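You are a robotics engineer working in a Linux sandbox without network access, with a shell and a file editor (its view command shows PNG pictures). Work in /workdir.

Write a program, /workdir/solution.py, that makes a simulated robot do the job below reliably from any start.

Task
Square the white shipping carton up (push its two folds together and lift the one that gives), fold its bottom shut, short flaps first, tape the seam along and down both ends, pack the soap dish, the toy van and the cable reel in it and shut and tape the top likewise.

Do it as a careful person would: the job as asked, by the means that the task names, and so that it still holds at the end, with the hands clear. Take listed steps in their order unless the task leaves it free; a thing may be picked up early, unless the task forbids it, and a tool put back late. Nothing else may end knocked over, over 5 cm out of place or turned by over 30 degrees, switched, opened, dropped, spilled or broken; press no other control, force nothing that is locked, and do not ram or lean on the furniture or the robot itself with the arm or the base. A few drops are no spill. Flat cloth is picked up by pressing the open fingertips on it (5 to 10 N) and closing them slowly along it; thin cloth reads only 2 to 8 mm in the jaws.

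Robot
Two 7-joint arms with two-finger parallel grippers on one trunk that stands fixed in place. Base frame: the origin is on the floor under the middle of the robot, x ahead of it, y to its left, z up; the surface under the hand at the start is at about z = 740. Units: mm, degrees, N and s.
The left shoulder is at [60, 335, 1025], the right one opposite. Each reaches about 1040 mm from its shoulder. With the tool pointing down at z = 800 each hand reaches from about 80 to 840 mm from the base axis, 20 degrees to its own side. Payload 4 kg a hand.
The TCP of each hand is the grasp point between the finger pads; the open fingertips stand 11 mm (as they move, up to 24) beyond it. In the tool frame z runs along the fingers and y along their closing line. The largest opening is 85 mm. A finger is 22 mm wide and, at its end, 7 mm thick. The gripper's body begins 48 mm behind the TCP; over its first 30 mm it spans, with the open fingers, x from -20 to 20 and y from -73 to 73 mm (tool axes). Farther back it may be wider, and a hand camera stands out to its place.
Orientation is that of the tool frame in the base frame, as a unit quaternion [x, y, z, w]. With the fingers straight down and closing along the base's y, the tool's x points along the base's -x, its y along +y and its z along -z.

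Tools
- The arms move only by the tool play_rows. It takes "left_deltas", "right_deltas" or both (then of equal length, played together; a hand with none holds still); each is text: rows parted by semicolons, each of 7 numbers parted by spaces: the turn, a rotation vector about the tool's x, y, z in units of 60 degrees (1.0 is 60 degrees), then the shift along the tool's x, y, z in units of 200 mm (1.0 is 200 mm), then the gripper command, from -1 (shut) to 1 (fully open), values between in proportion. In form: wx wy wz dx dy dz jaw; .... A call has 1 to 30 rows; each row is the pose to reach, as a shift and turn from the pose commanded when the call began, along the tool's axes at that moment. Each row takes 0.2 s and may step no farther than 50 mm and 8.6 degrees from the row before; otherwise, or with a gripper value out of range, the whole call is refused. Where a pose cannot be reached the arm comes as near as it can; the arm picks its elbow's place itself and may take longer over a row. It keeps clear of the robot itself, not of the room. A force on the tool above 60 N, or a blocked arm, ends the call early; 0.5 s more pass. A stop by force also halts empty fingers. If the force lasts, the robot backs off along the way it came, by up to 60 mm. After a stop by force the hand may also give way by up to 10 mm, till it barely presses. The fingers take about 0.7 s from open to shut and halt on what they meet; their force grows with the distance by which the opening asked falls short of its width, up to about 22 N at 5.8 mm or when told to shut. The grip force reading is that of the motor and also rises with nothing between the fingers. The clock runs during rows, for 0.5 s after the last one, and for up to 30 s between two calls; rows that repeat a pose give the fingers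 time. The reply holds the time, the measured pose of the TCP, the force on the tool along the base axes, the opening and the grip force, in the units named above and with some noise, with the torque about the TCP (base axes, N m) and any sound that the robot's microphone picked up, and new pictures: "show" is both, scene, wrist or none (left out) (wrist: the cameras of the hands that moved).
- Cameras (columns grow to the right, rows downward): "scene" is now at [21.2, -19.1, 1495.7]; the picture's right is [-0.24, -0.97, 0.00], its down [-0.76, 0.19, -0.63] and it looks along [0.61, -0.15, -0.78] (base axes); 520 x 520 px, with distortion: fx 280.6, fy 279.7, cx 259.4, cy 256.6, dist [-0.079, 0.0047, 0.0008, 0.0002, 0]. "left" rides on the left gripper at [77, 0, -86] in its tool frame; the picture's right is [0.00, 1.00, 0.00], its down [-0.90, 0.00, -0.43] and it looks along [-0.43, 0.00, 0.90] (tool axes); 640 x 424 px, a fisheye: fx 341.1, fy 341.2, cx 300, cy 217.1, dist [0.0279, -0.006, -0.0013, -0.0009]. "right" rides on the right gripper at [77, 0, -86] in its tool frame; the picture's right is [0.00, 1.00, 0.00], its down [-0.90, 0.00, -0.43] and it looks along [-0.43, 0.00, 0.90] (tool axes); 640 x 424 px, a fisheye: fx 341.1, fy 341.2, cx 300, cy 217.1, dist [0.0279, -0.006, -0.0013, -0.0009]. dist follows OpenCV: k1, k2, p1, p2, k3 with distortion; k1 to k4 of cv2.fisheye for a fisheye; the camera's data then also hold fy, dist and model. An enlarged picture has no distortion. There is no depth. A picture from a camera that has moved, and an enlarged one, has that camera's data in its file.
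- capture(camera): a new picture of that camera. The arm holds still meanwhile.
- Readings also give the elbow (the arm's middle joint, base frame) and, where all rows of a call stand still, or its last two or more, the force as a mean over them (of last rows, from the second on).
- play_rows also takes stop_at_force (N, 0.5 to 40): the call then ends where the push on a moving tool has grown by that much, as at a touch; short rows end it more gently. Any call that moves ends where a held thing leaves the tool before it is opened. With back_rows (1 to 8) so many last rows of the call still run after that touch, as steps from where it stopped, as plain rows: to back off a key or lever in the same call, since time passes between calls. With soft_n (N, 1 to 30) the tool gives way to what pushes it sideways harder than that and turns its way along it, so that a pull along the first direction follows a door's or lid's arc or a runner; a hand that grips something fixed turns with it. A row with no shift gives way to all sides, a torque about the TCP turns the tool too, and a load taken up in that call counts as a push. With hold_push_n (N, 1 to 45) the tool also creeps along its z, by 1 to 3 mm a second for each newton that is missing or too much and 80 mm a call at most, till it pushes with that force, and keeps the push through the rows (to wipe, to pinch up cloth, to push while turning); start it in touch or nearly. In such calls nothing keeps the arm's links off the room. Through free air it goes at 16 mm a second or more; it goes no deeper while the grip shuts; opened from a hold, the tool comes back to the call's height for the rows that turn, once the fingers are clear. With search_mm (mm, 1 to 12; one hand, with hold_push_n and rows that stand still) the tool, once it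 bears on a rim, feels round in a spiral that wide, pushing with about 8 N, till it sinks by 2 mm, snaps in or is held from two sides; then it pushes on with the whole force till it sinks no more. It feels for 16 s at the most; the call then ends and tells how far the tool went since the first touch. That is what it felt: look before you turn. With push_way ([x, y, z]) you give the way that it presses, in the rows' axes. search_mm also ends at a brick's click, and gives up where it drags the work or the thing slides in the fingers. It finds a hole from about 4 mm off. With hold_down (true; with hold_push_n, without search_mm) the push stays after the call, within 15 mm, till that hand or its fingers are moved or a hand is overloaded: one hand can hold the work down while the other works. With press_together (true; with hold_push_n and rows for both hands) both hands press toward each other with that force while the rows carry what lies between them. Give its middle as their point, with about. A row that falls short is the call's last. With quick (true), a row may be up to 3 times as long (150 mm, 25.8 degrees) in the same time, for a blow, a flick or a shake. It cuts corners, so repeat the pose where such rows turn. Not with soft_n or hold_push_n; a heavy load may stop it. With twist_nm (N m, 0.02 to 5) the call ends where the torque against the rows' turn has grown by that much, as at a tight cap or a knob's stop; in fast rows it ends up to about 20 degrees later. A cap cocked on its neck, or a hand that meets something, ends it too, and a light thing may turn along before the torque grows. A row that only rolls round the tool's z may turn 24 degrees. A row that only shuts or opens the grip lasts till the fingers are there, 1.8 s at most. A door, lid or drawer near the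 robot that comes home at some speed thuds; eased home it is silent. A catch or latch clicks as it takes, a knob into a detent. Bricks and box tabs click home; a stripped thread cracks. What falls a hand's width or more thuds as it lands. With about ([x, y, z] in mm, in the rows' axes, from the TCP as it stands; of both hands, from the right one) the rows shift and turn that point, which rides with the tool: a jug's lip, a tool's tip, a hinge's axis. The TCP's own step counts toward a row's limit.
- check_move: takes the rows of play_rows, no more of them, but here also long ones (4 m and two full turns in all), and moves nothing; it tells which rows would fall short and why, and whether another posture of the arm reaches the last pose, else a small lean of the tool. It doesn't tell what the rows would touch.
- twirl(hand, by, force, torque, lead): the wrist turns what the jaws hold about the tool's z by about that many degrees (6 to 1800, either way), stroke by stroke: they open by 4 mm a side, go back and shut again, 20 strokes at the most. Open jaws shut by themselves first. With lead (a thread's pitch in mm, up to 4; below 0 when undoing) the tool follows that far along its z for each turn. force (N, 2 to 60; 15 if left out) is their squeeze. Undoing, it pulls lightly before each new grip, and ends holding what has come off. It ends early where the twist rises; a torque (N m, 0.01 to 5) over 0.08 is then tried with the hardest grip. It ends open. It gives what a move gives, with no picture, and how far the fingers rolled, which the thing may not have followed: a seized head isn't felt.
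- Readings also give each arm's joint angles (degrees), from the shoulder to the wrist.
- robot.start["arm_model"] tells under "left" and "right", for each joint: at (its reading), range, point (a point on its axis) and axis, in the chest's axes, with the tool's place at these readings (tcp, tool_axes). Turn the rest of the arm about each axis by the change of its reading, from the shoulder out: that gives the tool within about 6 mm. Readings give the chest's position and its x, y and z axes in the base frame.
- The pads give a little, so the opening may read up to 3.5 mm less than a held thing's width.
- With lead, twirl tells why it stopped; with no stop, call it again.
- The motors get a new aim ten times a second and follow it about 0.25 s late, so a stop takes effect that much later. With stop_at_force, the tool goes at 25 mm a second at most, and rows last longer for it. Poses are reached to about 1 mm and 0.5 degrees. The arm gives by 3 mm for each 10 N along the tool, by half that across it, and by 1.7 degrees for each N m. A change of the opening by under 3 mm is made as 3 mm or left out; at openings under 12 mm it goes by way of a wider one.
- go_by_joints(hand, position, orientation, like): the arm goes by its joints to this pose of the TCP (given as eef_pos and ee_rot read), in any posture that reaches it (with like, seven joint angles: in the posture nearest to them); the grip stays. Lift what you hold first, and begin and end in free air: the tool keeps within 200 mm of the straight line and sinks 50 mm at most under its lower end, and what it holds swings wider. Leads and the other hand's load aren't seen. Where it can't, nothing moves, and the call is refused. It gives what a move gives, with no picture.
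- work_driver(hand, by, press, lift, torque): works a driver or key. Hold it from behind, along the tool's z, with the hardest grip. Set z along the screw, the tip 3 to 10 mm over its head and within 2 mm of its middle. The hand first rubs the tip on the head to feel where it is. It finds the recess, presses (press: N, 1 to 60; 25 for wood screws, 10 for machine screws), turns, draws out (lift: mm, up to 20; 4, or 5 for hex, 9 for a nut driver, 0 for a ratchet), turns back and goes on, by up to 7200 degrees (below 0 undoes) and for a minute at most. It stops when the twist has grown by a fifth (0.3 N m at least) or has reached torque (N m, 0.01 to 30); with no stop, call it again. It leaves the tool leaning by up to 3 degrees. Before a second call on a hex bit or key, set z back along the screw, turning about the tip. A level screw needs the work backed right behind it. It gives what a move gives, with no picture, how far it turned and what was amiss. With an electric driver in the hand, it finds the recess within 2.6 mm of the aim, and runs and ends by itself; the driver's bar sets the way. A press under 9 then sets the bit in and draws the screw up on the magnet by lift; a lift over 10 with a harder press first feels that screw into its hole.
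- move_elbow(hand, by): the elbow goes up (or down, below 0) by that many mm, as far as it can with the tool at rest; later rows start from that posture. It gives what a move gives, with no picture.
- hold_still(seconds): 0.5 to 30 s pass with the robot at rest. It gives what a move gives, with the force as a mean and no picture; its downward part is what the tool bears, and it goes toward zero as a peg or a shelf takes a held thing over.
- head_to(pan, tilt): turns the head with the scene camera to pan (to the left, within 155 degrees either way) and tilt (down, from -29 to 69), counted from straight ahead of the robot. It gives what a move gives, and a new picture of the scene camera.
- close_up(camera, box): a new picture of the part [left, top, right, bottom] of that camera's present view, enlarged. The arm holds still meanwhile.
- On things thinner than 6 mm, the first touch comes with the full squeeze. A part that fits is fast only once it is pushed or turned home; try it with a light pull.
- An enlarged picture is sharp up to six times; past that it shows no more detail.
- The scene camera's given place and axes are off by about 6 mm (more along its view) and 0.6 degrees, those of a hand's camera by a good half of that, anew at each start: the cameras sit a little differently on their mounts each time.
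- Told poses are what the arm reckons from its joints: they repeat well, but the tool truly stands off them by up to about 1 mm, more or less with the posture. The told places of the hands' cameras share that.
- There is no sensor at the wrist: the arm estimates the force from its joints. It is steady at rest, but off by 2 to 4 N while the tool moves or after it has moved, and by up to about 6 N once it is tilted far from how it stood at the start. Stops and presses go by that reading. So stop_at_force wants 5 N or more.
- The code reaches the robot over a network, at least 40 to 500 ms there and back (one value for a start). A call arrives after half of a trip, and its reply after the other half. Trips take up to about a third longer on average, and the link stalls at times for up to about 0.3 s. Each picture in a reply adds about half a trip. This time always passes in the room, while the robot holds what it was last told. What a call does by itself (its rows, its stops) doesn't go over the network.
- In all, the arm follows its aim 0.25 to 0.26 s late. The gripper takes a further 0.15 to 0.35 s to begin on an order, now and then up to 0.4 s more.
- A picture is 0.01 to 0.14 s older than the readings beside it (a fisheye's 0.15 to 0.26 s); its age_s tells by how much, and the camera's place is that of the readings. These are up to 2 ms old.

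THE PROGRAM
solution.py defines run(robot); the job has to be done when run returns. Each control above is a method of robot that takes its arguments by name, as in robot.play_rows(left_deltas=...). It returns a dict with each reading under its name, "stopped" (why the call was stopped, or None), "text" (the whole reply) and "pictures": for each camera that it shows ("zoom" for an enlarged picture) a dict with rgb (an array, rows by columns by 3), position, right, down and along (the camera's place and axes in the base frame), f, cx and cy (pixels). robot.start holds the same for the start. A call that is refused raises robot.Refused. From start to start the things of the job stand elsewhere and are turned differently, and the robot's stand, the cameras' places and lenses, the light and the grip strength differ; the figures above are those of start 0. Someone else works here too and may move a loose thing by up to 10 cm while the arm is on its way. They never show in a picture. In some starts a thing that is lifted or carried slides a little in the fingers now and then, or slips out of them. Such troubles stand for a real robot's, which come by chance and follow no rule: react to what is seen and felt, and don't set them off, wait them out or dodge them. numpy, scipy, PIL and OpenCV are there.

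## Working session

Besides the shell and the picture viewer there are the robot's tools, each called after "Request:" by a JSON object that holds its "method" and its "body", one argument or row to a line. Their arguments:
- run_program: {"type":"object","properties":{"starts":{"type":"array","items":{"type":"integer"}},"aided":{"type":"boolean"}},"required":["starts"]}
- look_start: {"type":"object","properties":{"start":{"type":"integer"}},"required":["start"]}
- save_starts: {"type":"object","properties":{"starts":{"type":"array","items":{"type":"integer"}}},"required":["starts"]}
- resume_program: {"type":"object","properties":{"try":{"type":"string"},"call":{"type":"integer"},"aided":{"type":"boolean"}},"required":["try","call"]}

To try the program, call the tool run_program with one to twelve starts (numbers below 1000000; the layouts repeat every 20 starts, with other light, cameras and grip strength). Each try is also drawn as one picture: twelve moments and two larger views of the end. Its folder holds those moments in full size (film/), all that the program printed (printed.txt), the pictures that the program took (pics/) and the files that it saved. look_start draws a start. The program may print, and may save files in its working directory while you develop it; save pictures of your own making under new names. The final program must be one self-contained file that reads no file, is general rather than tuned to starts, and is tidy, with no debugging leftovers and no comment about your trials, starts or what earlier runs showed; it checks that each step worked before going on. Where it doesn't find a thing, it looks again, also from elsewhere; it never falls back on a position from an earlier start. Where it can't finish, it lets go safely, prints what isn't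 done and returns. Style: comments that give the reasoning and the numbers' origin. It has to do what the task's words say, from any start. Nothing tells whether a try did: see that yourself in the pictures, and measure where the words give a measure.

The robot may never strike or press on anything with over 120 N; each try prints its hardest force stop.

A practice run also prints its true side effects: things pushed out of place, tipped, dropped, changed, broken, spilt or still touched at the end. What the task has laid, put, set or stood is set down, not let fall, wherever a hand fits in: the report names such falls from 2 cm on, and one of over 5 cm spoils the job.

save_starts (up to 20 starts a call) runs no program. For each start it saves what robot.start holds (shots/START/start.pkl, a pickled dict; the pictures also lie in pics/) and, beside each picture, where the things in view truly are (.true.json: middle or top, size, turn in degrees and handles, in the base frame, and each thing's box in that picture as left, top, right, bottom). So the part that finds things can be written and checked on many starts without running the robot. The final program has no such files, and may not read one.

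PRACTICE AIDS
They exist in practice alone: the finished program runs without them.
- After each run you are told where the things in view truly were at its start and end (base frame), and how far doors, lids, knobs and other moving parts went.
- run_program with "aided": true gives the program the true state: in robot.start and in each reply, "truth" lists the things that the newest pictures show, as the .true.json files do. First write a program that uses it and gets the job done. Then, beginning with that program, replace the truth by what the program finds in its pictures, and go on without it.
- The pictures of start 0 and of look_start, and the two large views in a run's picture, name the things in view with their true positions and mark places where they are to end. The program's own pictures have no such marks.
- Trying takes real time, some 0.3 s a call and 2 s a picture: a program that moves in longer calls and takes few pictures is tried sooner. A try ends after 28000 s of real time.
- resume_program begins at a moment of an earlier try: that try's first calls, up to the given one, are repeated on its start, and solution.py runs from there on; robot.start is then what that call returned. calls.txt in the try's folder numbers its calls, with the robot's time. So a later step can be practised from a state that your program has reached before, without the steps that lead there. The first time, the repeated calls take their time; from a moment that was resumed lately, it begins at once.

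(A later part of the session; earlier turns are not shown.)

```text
truly, at the start (base frame, mm): soap dish middle [473.0, -322.0, 760.0], turned 70.0 degrees; white shipping carton inside top [370.0, 29.0, 813.0], turned -88.0 degrees; toy van middle [553.0, -350.0, 767.0], turned 70.0 degrees; cable reel middle [624.0, -375.0, 764.0], turned 70.0 degrees; picking board middle [553.0, -350.0, 744.0], turned 70.0 degrees; white shipping carton left top flap middle [496.0, 63.0, 748.0], turned to 0.0 degrees (shut 90.0, open 0.0); white shipping carton front top flap middle [501.0, 33.0, 742.0], turned to 0.0 degrees (shut 90.0, open 0.0); carton leaflet middle [786.0, 23.0, 873.0], turned -89.0 degrees; white shipping carton left wall middle [413.0, 61.0, 748.0], turned to 2.0 degrees (shut 90.0, open 0.0); white shipping carton right top flap middle [502.0, -137.0, 744.0], turned to -0.0 degrees (shut 90.0, open 0.0); white shipping carton back top flap middle [505.0, -107.0, 751.0], turned to 0.0 degrees (shut 90.0, open 0.0); white shipping carton right wall middle [419.0, -140.0, 744.0], turned to 2.0 degrees (shut 90.0, open 0.0); white shipping carton back wall middle [418.0, -109.0, 751.0], turned to 178.0 degrees (shut 90.0, open 0.0); white shipping carton left bottom flap middle [331.0, 58.0, 748.0], turned to 0.0 degrees (shut 90.0, open 0.0); white shipping carton right bottom flap middle [337.0, -142.0, 744.0], turned to -0.0 degrees (shut 90.0, open 0.0); white shipping carton front bottom flap middle [328.0, 28.0, 742.0], turned to 0.0 degrees (shut 90.0, open 0.0)
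truly, at the end (base frame, mm): white shipping carton middle [462.0, 11.0, 792.0], turned -138.0 degrees; blue tape gun middle [459.0, 313.0, 769.0], turned -24.0 degrees; white shipping carton left top flap middle [462.0, 105.0, 839.0], turned to 90.0 degrees (shut 90.0, open 0.0); white shipping carton back top flap middle [386.0, 87.0, 843.0], turned to 90.3 degrees (shut 90.0, open 0.0); picking board middle [553.0, -350.0, 744.0], turned 70.0 degrees
truly, parts that move: white shipping carton left top flap turns from 90 (shut) to 0 (open) degrees: 0 at the start, 0 to 147.8 on the way, 90 at the end; white shipping carton front top flap turns from 90 (shut) to 0 (open) degrees: 0 at the start, -75.1 to 90.4 on the way, 90.3 at the end; white shipping carton left wall turns from 90 (shut) to 0 (open) degrees: 2 at the start, 2 to 135 on the way, 87.5 at the end; white shipping carton right top flap turns from 90 (shut) to 0 (open) degrees: -0 at the start, -0.8 to 148.2 on the way, 90.2 at the end; white shipping carton back top flap turns from 90 (shut) to 0 (open) degrees: 0 at the start, -73.5 to 90.3 on the way, 90.3 at the end; white shipping carton right wall turns from 90 (shut) to 0 (open) degrees: 2 at the start, 2 to 135 on the way, 87.5 at the end; white shipping carton back wall turns from 90 (shut) to 0 (open) degrees: 178 at the start, 45 to 178 on the way, 92.5 at the end; white shipping carton left bottom flap turns from 90 (shut) to 0 (open) degrees: 0 at the start, 0 to 153.9 on the way, 89.7 at the end
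END t884

start 71: the program ran to its end; ended at 856 s after 437 calls; force stops 0; side effects: none; picture: runs/050_start71/film.png
truly, at the start (base frame, mm): white shipping carton middle [415.0, 239.0, 742.0], turned -104.0 degrees; soap dish middle [596.0, -185.0, 760.0], turned -80.0 degrees; white shipping carton inside top [372.0, 249.0, 813.0], turned -104.0 degrees; toy van middle [512.0, -199.0, 767.0], turned -80.0 degrees; cable reel middle [438.0, -211.0, 764.0], turned -80.0 degrees; blue tape gun middle [444.0, 493.0, 769.0], turned 4.0 degrees; white shipping carton left top flap middle [502.0, 249.0, 748.0], turned to 0.0 degrees (shut 90.0, open 0.0); white shipping carton left wall middle [422.0, 268.0, 748.0], turned to 2.0 degrees (shut 90.0, open 0.0); white shipping carton back top flap middle [466.0, 82.0, 751.0], turned to 0.0 degrees (shut 90.0, open 0.0); picking board middle [512.0, -199.0, 744.0], turned -80.0 degrees; white shipping carton front top flap middle [499.0, 218.0, 742.0], turned to 0.0 degrees (shut 90.0, open 0.0); white shipping carton left bottom flap middle [342.0, 288.0, 748.0], turned to 0.0 degrees (shut 90.0, open 0.0); white shipping carton back wall middle [382.0, 103.0, 751.0], turned to 178.0 degrees (shut 90.0, open 0.0); white shipping carton front bottom flap middle [331.0, 259.0, 742.0], turned to 0.0 degrees (shut 90.0, open 0.0); white shipping carton right bottom flap middle [295.0, 93.0, 744.0], turned to -0.0 degrees (shut 90.0, open 0.0); white shipping carton back bottom flap middle [298.0, 123.0, 751.0], turned to 0.0 degrees (shut 90.0, open 0.0)
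truly, at the end (base frame, mm): white shipping carton middle [462.0, 12.0, 792.0], turned -137.0 degrees; blue tape gun middle [446.0, 492.0, 769.0], turned 5.0 degrees; white shipping carton left top flap middle [461.0, 107.0, 839.0], turned to 90.1 degrees (shut 90.0, open 0.0); white shipping carton back top flap middle [385.0, 87.0, 843.0], turned to 90.3 degrees (shut 90.0, open 0.0)
truly, parts that move: white shipping carton left top flap turns from 90 (shut) to 0 (open) degrees: 0 at the start, -1.1 to 147.8 on the way, 90.1 at the end; white shipping carton left wall turns from 90 (shut) to 0 (open) degrees: 2 at the start, 2 to 135 on the way, 87.5 at the end; white shipping carton back top flap turns from 90 (shut) to 0 (open) degrees: 0 at the start, -73 to 90.3 on the way, 90.3 at the end; white shipping carton front top flap turns from 90 (shut) to 0 (open) degrees: 0 at the start, -75.6 to 90.3 on the way, 90.3 at the end; white shipping carton left bottom flap turns from 90 (shut) to 0 (open) degrees: 0 at the start, 0 to 150.6 on the way, 89.7 at the end; white shipping carton back wall turns from 90 (shut) to 0 (open) degrees: 178 at the start, 45 to 178 on the way, 92.5 at the end; white shipping carton front bottom flap turns from 90 (shut) to 0 (open) degrees: 0 at the start, 0 to 90.4 on the way, 90.2 at the end; white shipping carton right bottom flap turns from 90 (shut) to 0 (open) degrees: -0 at the start, -0 to 147.2 on the way, 89.7 at the end
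END t856
```

```bash
cd /workdir; head -60 runs/050_start62/log.txt | grep -v JOINTS | cut -c1-330
```

```text
CAL {'left': array([-0.3, -1.9,  0.2]), 'right': array([-1.5,  1. ,  3. ]), 'scene': array([0., 0., 0.])}
== 0 find the things
1 t6 travel | L p[389 391 1150] e[0.3 0.4 -0.5] F[-0.2 -1.2 -1.1] M[0.3 -0.0 -0.2] w85 q[-35 6 -28 82 4 95 0] | R p[389 -391 1151] e[0.2 -0.3 0.1] F[-1.6 1.0 0.3] M[-0.2 -0.3 -0.0] w85 q[-19 5 -10 82 2 95 3]
  LOC 1 Tube 1 guess [420 150 90 2] seen [346.2 192.3 100.4 3.7] 0.94
  LOC 2 tape gun 1 guess [460 420 0] seen [410.3 543.8 8.0] 0.91
  LOC 3 soap dish 1 guess [500 -250 0] seen [594.2 -191.9 75.9] 0.96
  LOC 4 toy van 1 guess [500 -250 0] seen [515.2 -170.9 76.2] 0.79
  LOC 5 cable reel 1 guess [500 -250 0] seen [443.3 -153.2 2.3] 1.00
-- done 0 call 6 t11 
== 1 square the carton
7 t14 travel | L p[390 391 1150] e[0.4 0.3 -0.5] F[-0.2 -1.4 -0.8] M[0.3 -0.0 -0.2] w85 q[-35 6 -28 82 4 95 1] | R p[389 -391 1151] e[0.3 0.0 0.0] F[-1.7 0.6 0.4] M[-0.2 -0.3 -0.0] w85 q[-19 5 -10 83 2 95 3]
  LOC 6 Tube 1 guess [346 192 100 4] seen [346.3 192.3 100.4 3.6] 0.95
11 t21 travel | L p[284 310 896] e[-0.1 -1.0 0.3] F[-0.3 0.3 -0.4] M[0.2 -0.1 0.0] w0 q[-42 4 -35 138 -11 39 -86] | R p[356 -83 901] e[-0.3 -0.2 -0.6] F[0.4 0.5 0.2] M[-0.2 -0.2 -0.0] w0 q[5 21 -24 118 -18 38 -94]
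  LOC 7 Tube 2 guess [346 192 100 4] seen [352.8 180.7 99.7 3.5] 0.56
15 t29 feel_table | L p[293 300 781] e[1.5 -0.4 0.9] F[-0.8 -0.5 -0.2] M[0.1 -0.0 0.2] w0 q[-43 40 -54 145 74 24 -175] | R p[358 -96 781] e[-0.6 -1.0 -0.2] F[-1.7 0.2 -0.7] M[-0.1 -0.3 -0.1] w0 q[4 38 -24 125 -18 15 -86]
   TEXT 16 left hand out of reach, approached as far as the arm can: row 1 (row 1: joint 4, 7 at its end (1 is at the shoulder); short by 27.0 mm and 0.0 degrees) / stopped in row 1 (right hand): the force on the tool changed by as much as was asked; the commanded pose n
16 t30 feel_table | L p[293 301 781] e[0.0 0.0 0.0] F[-0.8 -0.8 -0.4] M[0.0 0.0 0.2] w0 q[-43 40 -54 145 74 24 -175] | R p[359 -95 766] e[0.0 0.0 0.0] F[0.2 0.4 -0.6] M[-0.2 -0.1 -0.2] w0 q[5 41 -24 126 -18 12 -86]
17 t31 feel_table | L p[294 301 776] e[1.1 0.6 -0.4] F[-0.5 -1.7 -0.2] M[0.2 0.0 0.1] w0 q[-40 40 -50 145 75 21 -175] | R p[359 -95 766] e[-0.3 0.0 3.9] F[-1.5 -0.3 9.4] M[-0.3 -0.1 -0.3] w0 q[5 41 -24 126 -18 12 -86]
!! TROUBLE 17 <lambda>:1600 square:855 open_up:809 feel_table:793 the fingers did not come down on bare table
18 t33 retreat | L p[293 307 816] e[0.5 0.5 0.1] F[-0.2 -0.6 -0.3] M[-0.0 -0.1 0.0] w0 q[-51 34 -62 143 51 27 -152] | R p[361 -109 800] e[-0.6 0.1 0.3] F[-0.7 -0.6 -1.5] M[0.0 -0.1 -0.4] w0 q[2 35 -24 125 -18 19 -86]
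19 t37 travel | R p[388 -392 1150] e[-1.3 -0.8 -0.7] F[-0.7 0.8 -0.1] M[-0.4 -0.2 -0.0] w0 q[-19 4 -9 83 1 95 3]
20 t42 travel | L p[389 393 1150] e[-0.3 1.6 -0.7] F[-0.5 -0.6 0.7] M[0.1 -0.0 0.0] w0 q[-64 38 -108 82 37 110 -42]
21 t43 unwind | L p[389 392 1150] e[-0.5 1.5 -0.7] F[-0.6 -0.6 0.5] M[0.1 -0.0 0.0] w0 q[-64 38 -108 82 37 110 -42]
29 t54 travel | L p[389 390 1151] e[-0.2 -0.6 0.1] F[0.2 0.8 0.1] M[-0.2 0.1 -0.0] w0 q[-38 6 -32 82 4 95 -0] | R p[388 -391 1150] e[-1.3 -0.3 -0.8] F[-0.2 0.4 0.3] M[-0.3 -0.1 -0.1] w0 q[-19 4 -9 83 1 95 3]
  LOC 8 Tube 1 guess [353 181 100 3] seen [346.3 192.3 100.4 3.6] 0.94
33 t61 travel | L p[283 311 896] e[-0.4 -0.9 0.1] F[-1.0 0.1 -0.5] M[0.1 -0.1 0.1] w0 q[-41 4 -35 137 -11 39 -86] | R p[355 -82 900] e[-1.0 0.5 -0.8] F[-2.4 -0.5 -0.3] M[-0.1 -0.5 -0.2] w0 q[4 21 -25 119 -18 38 -94]
  LOC 9 Tube 2 guess [346 192 100 4] seen [352.4 180.9 99.7 3.6] 0.56
37 t68 feel_table | L p[294 301 781] e[2.3 -0.0 0.9] F[0.0 0.0 -1.8] M[-0.1 0.0 0.2] w0 q[-43 41 -54 145 75 24 -175] | R p[358 -95 781] e[-0.9 -0.1 -0.2] F[-1.7 0.2 -0.9] M[-0.1 -0.3 -0.1] w0 q[4 38 -25 126 -18 14 -86]
   TEXT 38 left hand out of reach, approached as far as the arm can: row 1 (row 1: joint 4, 7 at its end (1 is at the shoulder); short by 27.0 mm and 0.0 degrees) / stopped in row 1 (right hand): the force on the tool changed by as much as was asked; the commanded pose n
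38 t70 feel_table | L p[294 301 781] e[0.0 0.0 0.0] F[0.1 -0.1 -1.5] M[0.0 0.1 0.2] w0 q[-43 41 -54 145 75 24 -175] | R p[358 -94 766] e[0.0 0.0 0.0] F[-0.7 0.1 1.5] M[-0.2 -0.4 -0.1] w0 q[4 41 -25 126 -18 11 -86]
39 t71 feel_table | L p[294 302 777] e[0.5 0.6 0.0] F[0.0 -0.3 -1.1] M[-0.0 0.0 -0.0] w0 q[-41 40 -50 145 76 21 -176] | R p[358 -94 766] e[0.0 0.0 3.9] F[-2.1 -0.6 11.7] M[-0.3 -0.3 -0.1] w0 q[4 41 -25 126 -18 11 -86]
!! TROUBLE 39 <lambda>:1600 square:855 open_up:809 feel_table:793 the fingers did not come down on bare table
40 t73 retreat | L p[293 307 816] e[-0.1 0.3 -0.1] F[-0.4 0.4 -0.5] M[-0.1 -0.1 -0.0] w0 q[-51 34 -61 143 52 27 -152] | R p[360 -108 800] e[-0.3 -0.1 0.1] F[-2.0 1.2 -2.5] M[-0.3 -0.4 -0.2] w0 q[1 35 -26 126 -18 18 -86]
41 t77 travel | R p[388 -390 1151] e[-0.9 0.4 0.4] F[-0.2 1.7 -0.3] M[-0.4 0.0 0.2] w0 q[-20 5 -11 83 2 95 2]
42 t82 travel | L p[388 391 1151] e[-0.7 -0.3 0.3] F[-1.9 -0.1 0.0] M[0.0 -0.3 0.0] w0 q[-63 38 -109 82 38 110 -43]
43 t82 unwind | L p[388 391 1151] e[-0.8 -0.4 0.2] F[-1.9 -0.2 -0.1] M[0.0 -0.3 0.0] w0 q[-63 38 -109 82 38 110 -43]
51 t94 travel | L p[389 390 1151] e[0.2 -0.5 -0.0] F[-0.6 -1.5 -1.1] M[0.2 -0.0 0.1] w0 q[-37 6 -31 82 4 95 0] | R p[388 -390 1151] e[-1.0 0.9 0.4] F[0.0 0.4 0.0] M[-0.2 -0.2 0.1] w0 q[-20 4 -11 83 2 95 2]
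  LOC 10 Tube 1 guess [352 181 100 4] seen [346.3 192.3 100.4 3.7] 0.95
55 t101 travel | L p[284 311 896] e[-0.0 -0.5 0.2] F[-0.4 0.5 -0.7] M[-0.0 -0.0 0.1] w0 q[-43 4 -36 137 -10 39 -86] | R p[356 -82 902] e[-0.6 1.0 0.2] F[-0.8 1.2 -0.5] M[-0.0 -0.1 -0.2] w0 q[4 21 -26 118 -17 38 -95]
  LOC 11 Tube 2 guess [346 192 100 4] seen [352.5 180.4 99.7 3.6] 0.56
59 t109 feel_table | L p[294 300 780] e[2.2 -0.2 0.7] F[0.1 -0.1 0.1] M[0.1 0.1 0.0] w0 q[-43 40 -54 145 75 24 -176] | R p[358 -95 781] e[-1.2 -0.4 -0.2] F[-0.3 0.2 -1.0] M[-0.1 -0.0 -0.0] w0 q[4 38 -26 126 -16 15 -89]
   TEXT 60 left hand out of reach, approached as far as the arm can: row 1 (row 1: joint 4, 7 at its end (1 is at the shoulder); short by 27.0 mm and 0.0 degrees) / stopped in row 1 (right hand): the force on the tool changed by as much as was asked; the commanded pose n
60 t110 feel_table | L p[294 300 780] e[0.0 0.0 0.0] F[0.4 -0.3 0.1] M[0.1 0.1 -0.0] w0 q[-42 40 -53 145 75 24 -176] | R p[359 -95 766] e[0.0 0.0 0.0] F[-1.4 0.3 -0.4] M[-0.1 -0.4 -0.1] w0 q[4 41 -25 126 -16 12 -88]
61 t112 feel_table | L p[294 300 777] e[-0.3 0.0 0.5] F[0.6 0.0 -0.7] M[-0.0 0.2 0.1] w0 q[-40 40 -50 145 76 21 -176] | R p[359 -95 766] e[-0.1 0.0 3.9] F[-2.9 -0.4 9.6] M[-0.2 -0.4 -0.2] w0 q[4 41 -25 126 -16 12 -88]
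!! TROUBLE 61 <lambda>:1600 square:855 open_up:809 feel_table:793 the fingers did not come down on bare table
62 t113 retreat | L p[293 307 816] e[0.1 0.5 0.2] F[0.0 -1.0 0.0] M[0.2 0.1 -0.0] w0 q[-51 34 -61 143 52 27 -153] | R p[360 -108 800] e[-0.8 0.1 -0.2] F[-1.4 0.4 -1.6] M[-0.2 -0.1 -0.5] w0 q[1 35 -26 125 -16 18 -88]
```

```bash
cd /workdir; n=$(grep -n "held thing left" runs/050_start61/log.txt | tail -1 | cut -d: -f1); sed -n "$((n-22)),$((n+50))p" runs/050_start61/log.txt | cut -c1-230
```

```text
408 t851 roll | L p[609 233 932] e[2.7 2.7 0.6] F[4.7 3.8 -2.7] M[0.7 -0.6 -0.3] w22 q[-40 60 -35 86 133 -63 -114]
409 t852 cut | L p[593 219 949] e[1.8 2.1 -0.3] F[5.0 4.0 -6.0] M[0.3 -0.7 -0.3] w22 q[-41 53 -36 94 131 -56 -108]
   TEXT 410 heard: snap
410 t854 cut | L p[577 204 966] e[2.5 2.3 0.3] F[6.1 3.6 -5.0] M[0.4 -0.6 -0.6] w22 q[-43 46 -40 101 130 -48 -103]
411 t856 lay_strip | L p[568 197 1109] e[0.1 1.3 0.1] F[2.1 0.9 -4.4] M[0.1 -0.0 -0.3] w22 q[-45 25 -43 98 132 -54 -111]
412 t858 lay_strip | R p[359 13 944] e[1.0 0.0 0.7] F[-1.0 -0.8 -1.2] M[0.2 -0.2 -0.0] w70 q[22 32 -42 93 23 65 -28]
413 t861 travel | R p[390 -391 1152] e[0.2 -0.1 1.4] F[-2.3 2.3 -2.0] M[-0.4 -0.1 -0.0] w70 q[-27 5 -20 82 3 95 1]
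414 t862 unwind | L p[568 197 1231] e[0.2 1.1 0.6] F[1.6 1.2 -3.9] M[-0.2 -0.1 -0.3] w22 q[-44 18 -41 81 135 -69 -128]
415 t864 JOINTS left [593 240 1258] [-51 9 -40 89 126 -58 -119]
416 t865 JOINTS left [606 306 1276] [-55 1 -36 97 117 -46 -110]
417 t866 JOINTS left [594 390 1286] [-64 -8 -37 105 108 -33 -101]
418 t868 JOINTS left [560 447 1285] [-67 -16 -37 113 100 -22 -93]
419 t870 JOINTS left [527 438 1260] [-61 -22 -37 122 87 -8 -81]
420 t871 JOINTS left [510 442 1233] [-56 -22 -37 125 81 0 -75]
421 t873 JOINTS left [507 442 1231] [-47 -19 -37 123 70 13 -64]
422 t874 JOINTS left [510 431 1230] [-38 -16 -36 118 60 25 -55]
423 t876 JOINTS left [511 428 1230] [-33 -13 -36 112 51 36 -46]
424 t877 JOINTS left [507 430 1224] [-30 -9 -35 104 42 48 -37]
425 t878 JOINTS left [496 433 1207] [-29 -4 -33 96 32 60 -28]
426 t880 JOINTS left [479 434 1190] [-30 0 -31 88 23 72 -18]
   TEXT 427 heard: thud / stopped (left hand): the held thing left the tool; the commanded pose is now the measured one
427 t881 JOINTS left [479 435 1188] [-30 0 -31 88 23 72 -18]
!! TROUBLE 427 attempt:1634 tape:1377 put_back:1233 unwind:622 stopped (left hand): the held thing left the tool; the commanded pose is now the measured one
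428 t882 grip | L p[479 435 1188] e[0.0 0.0 -0.3] F[0.3 -0.3 -1.4] M[-0.2 0.1 0.0] w0 q[-30 1 -31 88 23 72 -18]
430 t884 retreat | L p[465 420 1222] e[-0.4 -0.3 -0.2] F[1.1 0.8 -0.3] M[-0.2 0.2 0.1] w0 q[-29 -1 -31 83 22 78 -17] | R p[391 -390 1192] e[-0.2 -0.4 0.4] F[-1.0 1.9 0.0] M[-0.3 -0.1 -0.0] w70 q[-26 6 -20 74 3 103 1]
431 t886 travel | R p[389 -392 1150] e[-0.5 -0.3 -0.1] F[-1.8 -0.9 0.1] M[0.2 -0.1 -0.1] w70 q[-27 5 -19 82 2 95 2]
432 t887 travel | L p[389 390 1151] e[-0.0 -0.3 0.4] F[0.1 1.4 0.7] M[-0.3 0.1 -0.2] w0 q[-33 5 -26 82 3 95 1]
433 t889 travel | L p[389 390 1151] e[0.1 -0.3 0.5] F[0.0 1.4 0.7] M[-0.3 0.1 -0.2] w0 q[-33 5 -26 82 3 95 1] | R p[389 -392 1151] e[-0.1 -1.1 -0.0] F[-2.3 -1.8 -0.3] M[0.3 -0.3 -0.1] w70 q[-27 5 -19 82 2 95 2]
  GUN None
  LOC 49 tape gun 1 guess [430 350 0] seen [591.1 576.8 160.5 0.0 0.0] 0.88
   TEXT 437 left hand out of reach, approached as far as the arm can: row 9 (row 9: joint 6 at its end (1 is at the shoulder); short by 10.0 mm and 0.0 degrees)
!! TROUBLE 437 approach:707 travel:646 go:1680 go:568 left hand out of reach, approached as far as the arm can: row 9 (row 9: joint 6 at its end (1 is at the shoulder); short by 10.0 mm and 0.0 degrees)
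437 t912 travel | L p[622 573 1119] e[0.0 0.0 0.0] F[-0.6 0.9 0.0] M[-0.1 -0.2 0.0] w85 q[-24 53 -3 9 2 118 23]
438 t913 unwind | L p[576 554 1118] e[-0.4 0.3 -0.9] F[1.5 0.0 -1.3] M[-0.3 0.1 -0.2] w85 q[-25 37 -4 40 2 102 22]
439 t915 JOINTS left [536 517 1139] [-28 29 -11 51 3 100 17]
440 t916 JOINTS left [491 474 1153] [-31 21 -17 61 3 98 12]
441 t917 JOINTS left [442 431 1157] [-33 14 -23 72 3 97 6]
442 t919 JOINTS left [389 390 1151] [-36 6 -30 82 4 95 0]
   TEXT 443 left hand out of reach, approached as far as the arm can: row 9 (row 9: joint 6 at its end (1 is at the shoulder); short by 10.0 mm and 0.0 degrees)
!! TROUBLE 443 approach:707 travel:650 go:1680 go:568 left hand out of reach, approached as far as the arm can: row 9 (row 9: joint 6 at its end (1 is at the shoulder); short by 10.0 mm and 0.0 degrees)
443 t922 travel | L p[622 573 1119] e[0.0 0.0 0.0] F[0.9 -0.9 -0.5] M[-0.0 0.1 -0.2] w85 q[-24 52 -1 12 1 116 23]
   TEXT 444 left hand out of reach, approached as far as the arm can: row 1 (row 1: joint 6 at its end (1 is at the shoulder); short by 7.0 mm and 0.0 degrees)
!! TROUBLE 444 clear_up:1615 retreat:669 go:1680 go:568 left hand out of reach, approached as far as the arm can: row 1 (row 1: joint 6 at its end (1 is at the shoulder); short by 7.0 mm and 0.0 degrees)
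444 t923 retreat | L p[621 573 1122] e[0.0 0.0 0.0] F[1.6 -0.5 -0.4] M[-0.1 0.3 -0.1] w85 q[-24 52 -1 10 1 118 23] | R p[389 -392 1161] e[0.0 0.0 0.0] F[-1.8 -1.2 -2.3] M[0.2 -0.2 -0.3] w70 q[-27 5 -19 80 2 97 2]
445 t924 travel | R p[389 -391 1150] e[0.2 0.6 -0.2] F[-2.3 0.4 -0.1] M[-0.1 -0.3 -0.0] w70 q[-27 5 -19 82 2 95 2]
446 t926 travel | L p[389 390 1151] e[-0.2 -0.8 0.4] F[0.7 0.0 -2.7] M[-0.1 0.1 -0.1] w85 q[-14 4 -5 83 1 95 3]
447 t927 travel | L p[390 390 1151] e[0.3 -0.5 0.4] F[0.5 -0.1 -2.6] M[-0.1 0.1 -0.1] w85 q[-14 4 -5 83 1 95 3] | R p[390 -391 1151] e[0.4 0.1 0.3] F[-2.3 0.4 -0.9] M[-0.0 -0.3 0.0] w70 q[-27 5 -19 82 2 95 2]
  GUN None
  LOC 50 tape gun 1 guess [430 350 0] seen [591.2 576.9 160.5 0.0 0.0] 0.88
   TEXT 451 left hand out of reach, approached as far as the arm can: row 9 (row 9: joint 6 at its end (1 is at the shoulder); short by 11.0 mm and 0.0 degrees)
!! TROUBLE 451 approach:707 travel:646 go:1680 go:568 left hand out of reach, approached as far as the arm can: row 9 (row 9: joint 6 at its end (1 is at the shoulder); short by 11.0 mm and 0.0 degrees)
451 t950 travel | L p[621 572 1120] e[0.0 0.0 0.0] F[2.4 -1.6 -0.6] M[-0.0 0.3 -0.2] w85 q[-23 52 0 11 0 117 23]
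452 t951 unwind | L p[576 553 1120] e[0.2 0.4 -0.1] F[-0.6 -0.6 0.3] M[-0.0 -0.1 -0.1] w85 q[-24 37 -1 40 1 102 23]
453 t952 JOINTS left [535 517 1139] [-27 29 -8 51 1 100 18]
454 t954 JOINTS left [491 475 1153] [-31 21 -16 61 2 99 12]
455 t955 JOINTS left [442 431 1157] [-33 14 -23 72 3 97 6]
456 t956 JOINTS left [389 391 1151] [-38 6 -31 82 4 95 0]
   TEXT 457 left hand out of reach, approached as far as the arm can: row 9 (row 9: joint 6 at its end (1 is at the shoulder); short by 10.0 mm and 0.0 degrees)
!! TROUBLE 457 approach:707 travel:650 go:1680 go:568 left hand out of reach, approached as far as the arm can: row 9 (row 9: joint 6 at its end (1 is at the shoulder); short by 10.0 mm and 0.0 degrees)
457 t960 travel | L p[622 573 1119] e[0.0 0.0 0.0] F[-0.3 0.4 -1.8] M[-0.3 0.0 -0.1] w85 q[-24 52 -2 10 2 118 23]
   TEXT 458 left hand out of reach, approached as far as the arm can: row 1 (row 1: joint 6 at its end (1 is at the shoulder); short by 7.0 mm and 0.0 degrees)
!! TROUBLE 458 clear_up:1615 retreat:669 go:1680 go:568 left hand out of reach, approached as far as the arm can: row 1 (row 1: joint 6 at its end (1 is at the shoulder); short by 7.0 mm and 0.0 degrees)
458 t960 retreat | L p[621 573 1122] e[0.0 0.0 0.0] F[0.3 0.2 -0.6] M[-0.3 -0.0 -0.0] w85 q[-24 53 -2 8 2 119 23] | R p[390 -391 1161] e[0.0 0.0 0.0] F[-2.5 0.7 -0.7] M[-0.1 -0.3 -0.2] w70 q[-27 5 -19 80 2 97 2]
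459 t961 travel | R p[389 -391 1150] e[0.2 0.4 -0.3] F[-1.9 0.9 -0.9] M[-0.1 -0.3 0.2] w70 q[-27 5 -19 83 3 94 1]
460 t964 travel | L p[388 391 1150] e[-1.0 0.4 -0.7] F[-0.4 0.1 -1.0] M[-0.1 -0.1 -0.0] w85 q[-15 4 -6 83 2 94 3]
461 t965 travel | L p[388 391 1150] e[-0.9 0.5 -0.7] F[-0.5 -0.1 -1.0] M[-0.1 -0.1 -0.1] w85 q[-15 4 -6 83 2 95 3] | R p[390 -391 1150] e[0.3 0.4 -0.1] F[-1.7 0.2 -1.3] M[-0.1 -0.2 0.1] w70 q[-27 5 -19 83 3 94 1]
  GUN None
  LOC 51 tape gun 1 guess [430 350 0] seen [591.2 576.9 160.5 0.0 0.0] 0.88
   TEXT 465 left hand out of reach, approached as far as the arm can: row 9 (row 9: joint 6 at its end (1 is at the shoulder); short by 9.0 mm and 0.0 degrees)
!! TROUBLE 465 approach:707 travel:646 go:1680 go:568 left hand out of reach, approached as far as the arm can: row 9 (row 9: joint 6 at its end (1 is at the shoulder); short by 9.0 mm and 0.0 degrees)
465 t988 travel | L p[623 574 1119] e[0.0 0.0 0.0] F[0.5 -2.8 -1.7] M[0.0 -0.1 0.0] w85 q[-24 53 -1 9 1 118 24]
466 t989 unwind | L p[576 554 1119] e[-0.4 -0.0 0.1] F[0.8 0.2 -0.2] M[-0.2 0.2 0.0] w85 q[-24 37 -2 40 1 102 23]
467 t990 JOINTS left [536 517 1139] [-27 29 -8 51 1 100 18]
```

```bash
cd /workdir && ls && wc -l src/* && cat src/i_job.py
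```

```text
__pycache__
dev
pics
runs
shots
solution.py
src
start0
   74 src/a_geom.py
  173 src/b_things.py
  156 src/c_vision.py
  267 src/d_motion.py
   65 src/e_scene.py
  301 src/f_carton.py
  346 src/g_tape.py
  172 src/h_pack.py
   96 src/i_job.py
 1650 total
# ---------------------------------------------------------------- the job

class Job:
    def __init__(self, robot):
        self.hands = Hands(robot)
        self.scene = Scene(self.hands)
        self.carton = Carton(self.hands, self.scene)
        self.gun = TapeGun(self.hands, self.scene, self.carton)
        self.packer = Packer(self.hands, self.scene, self.carton)
        self.berths, self.fold_offset = {}, 0

    def survey(self):
        """Finds the things, and bare table to work on."""
        def seen_or_found(thing, guess):
            place = locate([view], thing, guess, 280)
            return self.scene.find(thing, guess) if place is None else place

        # The guesses only centre the search: the gun is on the left, the goods on the right.
        flat = self.carton.place = self.scene.find(self.carton.shape, vec(420, 150, 90, 2))
        view, = self.hands.look("scene")
        self.gun.home = seen_or_found(GUN, vec(460, 420, 0))
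        self.packer.places = {thing: seen_or_found(thing, vec(500, -250, 0)) for thing in PACKING}
        # Turning needs the wrists 260 mm from the shoulders, and the carton square to them.
        x, y = free_spot(view, flat, (455, 105), (455, 465), range(55, 136, 10), (80, 130, 150))
        self.berths["square"] = vec(x, y, 90)
        # For taping it stands aslant. Straighter, the gun's handle would meet the right arm;
        # more aslant, the left wrist would meet its shoulder. The gun needs room behind.
        x, y = free_spot(view, flat, (410, 60), range(390, 451, 10), range(40, 131, 10),
                         (100, 200, 120))
        self.berths["aslant"] = vec(x, y, np.interp(y, (60, 130), (42, 49)))
        # The board may lie close to the right fold; the finger goes where there is room.
        origin, along, across = table_frame(flat)
        beside = origin + block(range(-295, -254, 5), range(-25, 26, 5), (0,)) @ [along, across, Z]
        self.fold_offset = min((0, 20, -20, 40, -40), key=lambda offset: clutter(
            view, flat, beside[None] + across * offset).sum())

    def steps(self):
        """Each step's name, the berth at which the carton stands for it, and its action."""
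        def shut_and_tape(end):
            return [(f"fold the short {end} flaps", "square", carton.fold_short_flaps),
                    (f"fold the long {end} flaps", "aslant", carton.shut_long_flaps),
                    (f"tape the {end}", "aslant", self.gun.tape)]

        carton, turn = self.carton, self.carton.quarter_turn
        return [("find the things", None, self.survey),
                ("square the carton", None, lambda: carton.square(self.fold_offset)),
                ("stand it bottom up", "square", partial(turn, Box(OPEN, 0, 0), away=True)),
                *shut_and_tape("bottom"),
                ("lay it down", "square", partial(turn, Lying(SHUT), away=False)),
                ("stand it top up", "square", partial(turn, Box(SHUT, 0, 0), away=False)),
                ("spread the top flaps", "square", carton.spread_long_flaps),
                *((f"pack the {thing.name}", "square", partial(self.packer.pack, thing))
                  for thing in PACKING),
                *shut_and_tape("top"),
                ("take the hands away", None, partial(self.hands.park, *HANDS))]

    def clear_up(self):
        """After a mishap: frees the hands, puts back what they still hold, and parks them."""
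        hands, self.carton.berth = self.hands, None
        hands.laden = {hand for hand in hands.laden if hands.grip(hand, 0) > 10}
        hands.retreat()
        if "right" in hands.laden:
            self.packer.put_back()
        hands.park("right")
        if "left" in hands.laden:
            self.gun.put_back()
        hands.park("left")
        if not self.gun.at_home:
            GunRescue(hands, self.scene).bring_to(self.gun.home)
            self.gun.at_home = True

    def attempt(self, berth, action):
        """Tries a step up to eight times. Returns whether it worked."""
        for failures in range(8):
            try:
                if failures:
                    self.clear_up()
                if berth:
                    self.carton.bring_to(self.berths[berth])
                action()
                return True
            except Trouble as trouble:
                print(f"Trouble: {trouble}")
        return False


def run(robot):
    job = Job(robot)
    steps = job.steps()
    for number, (_, berth, action) in enumerate(steps):
        if not job.attempt(berth, action):
            with suppress(Trouble):
                job.clear_up()
            print("Not done: " + "; ".join(name for name, _, _ in steps[number:]) + ".")
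            return
    print("The carton is packed, and shut and taped at both ends.")
```

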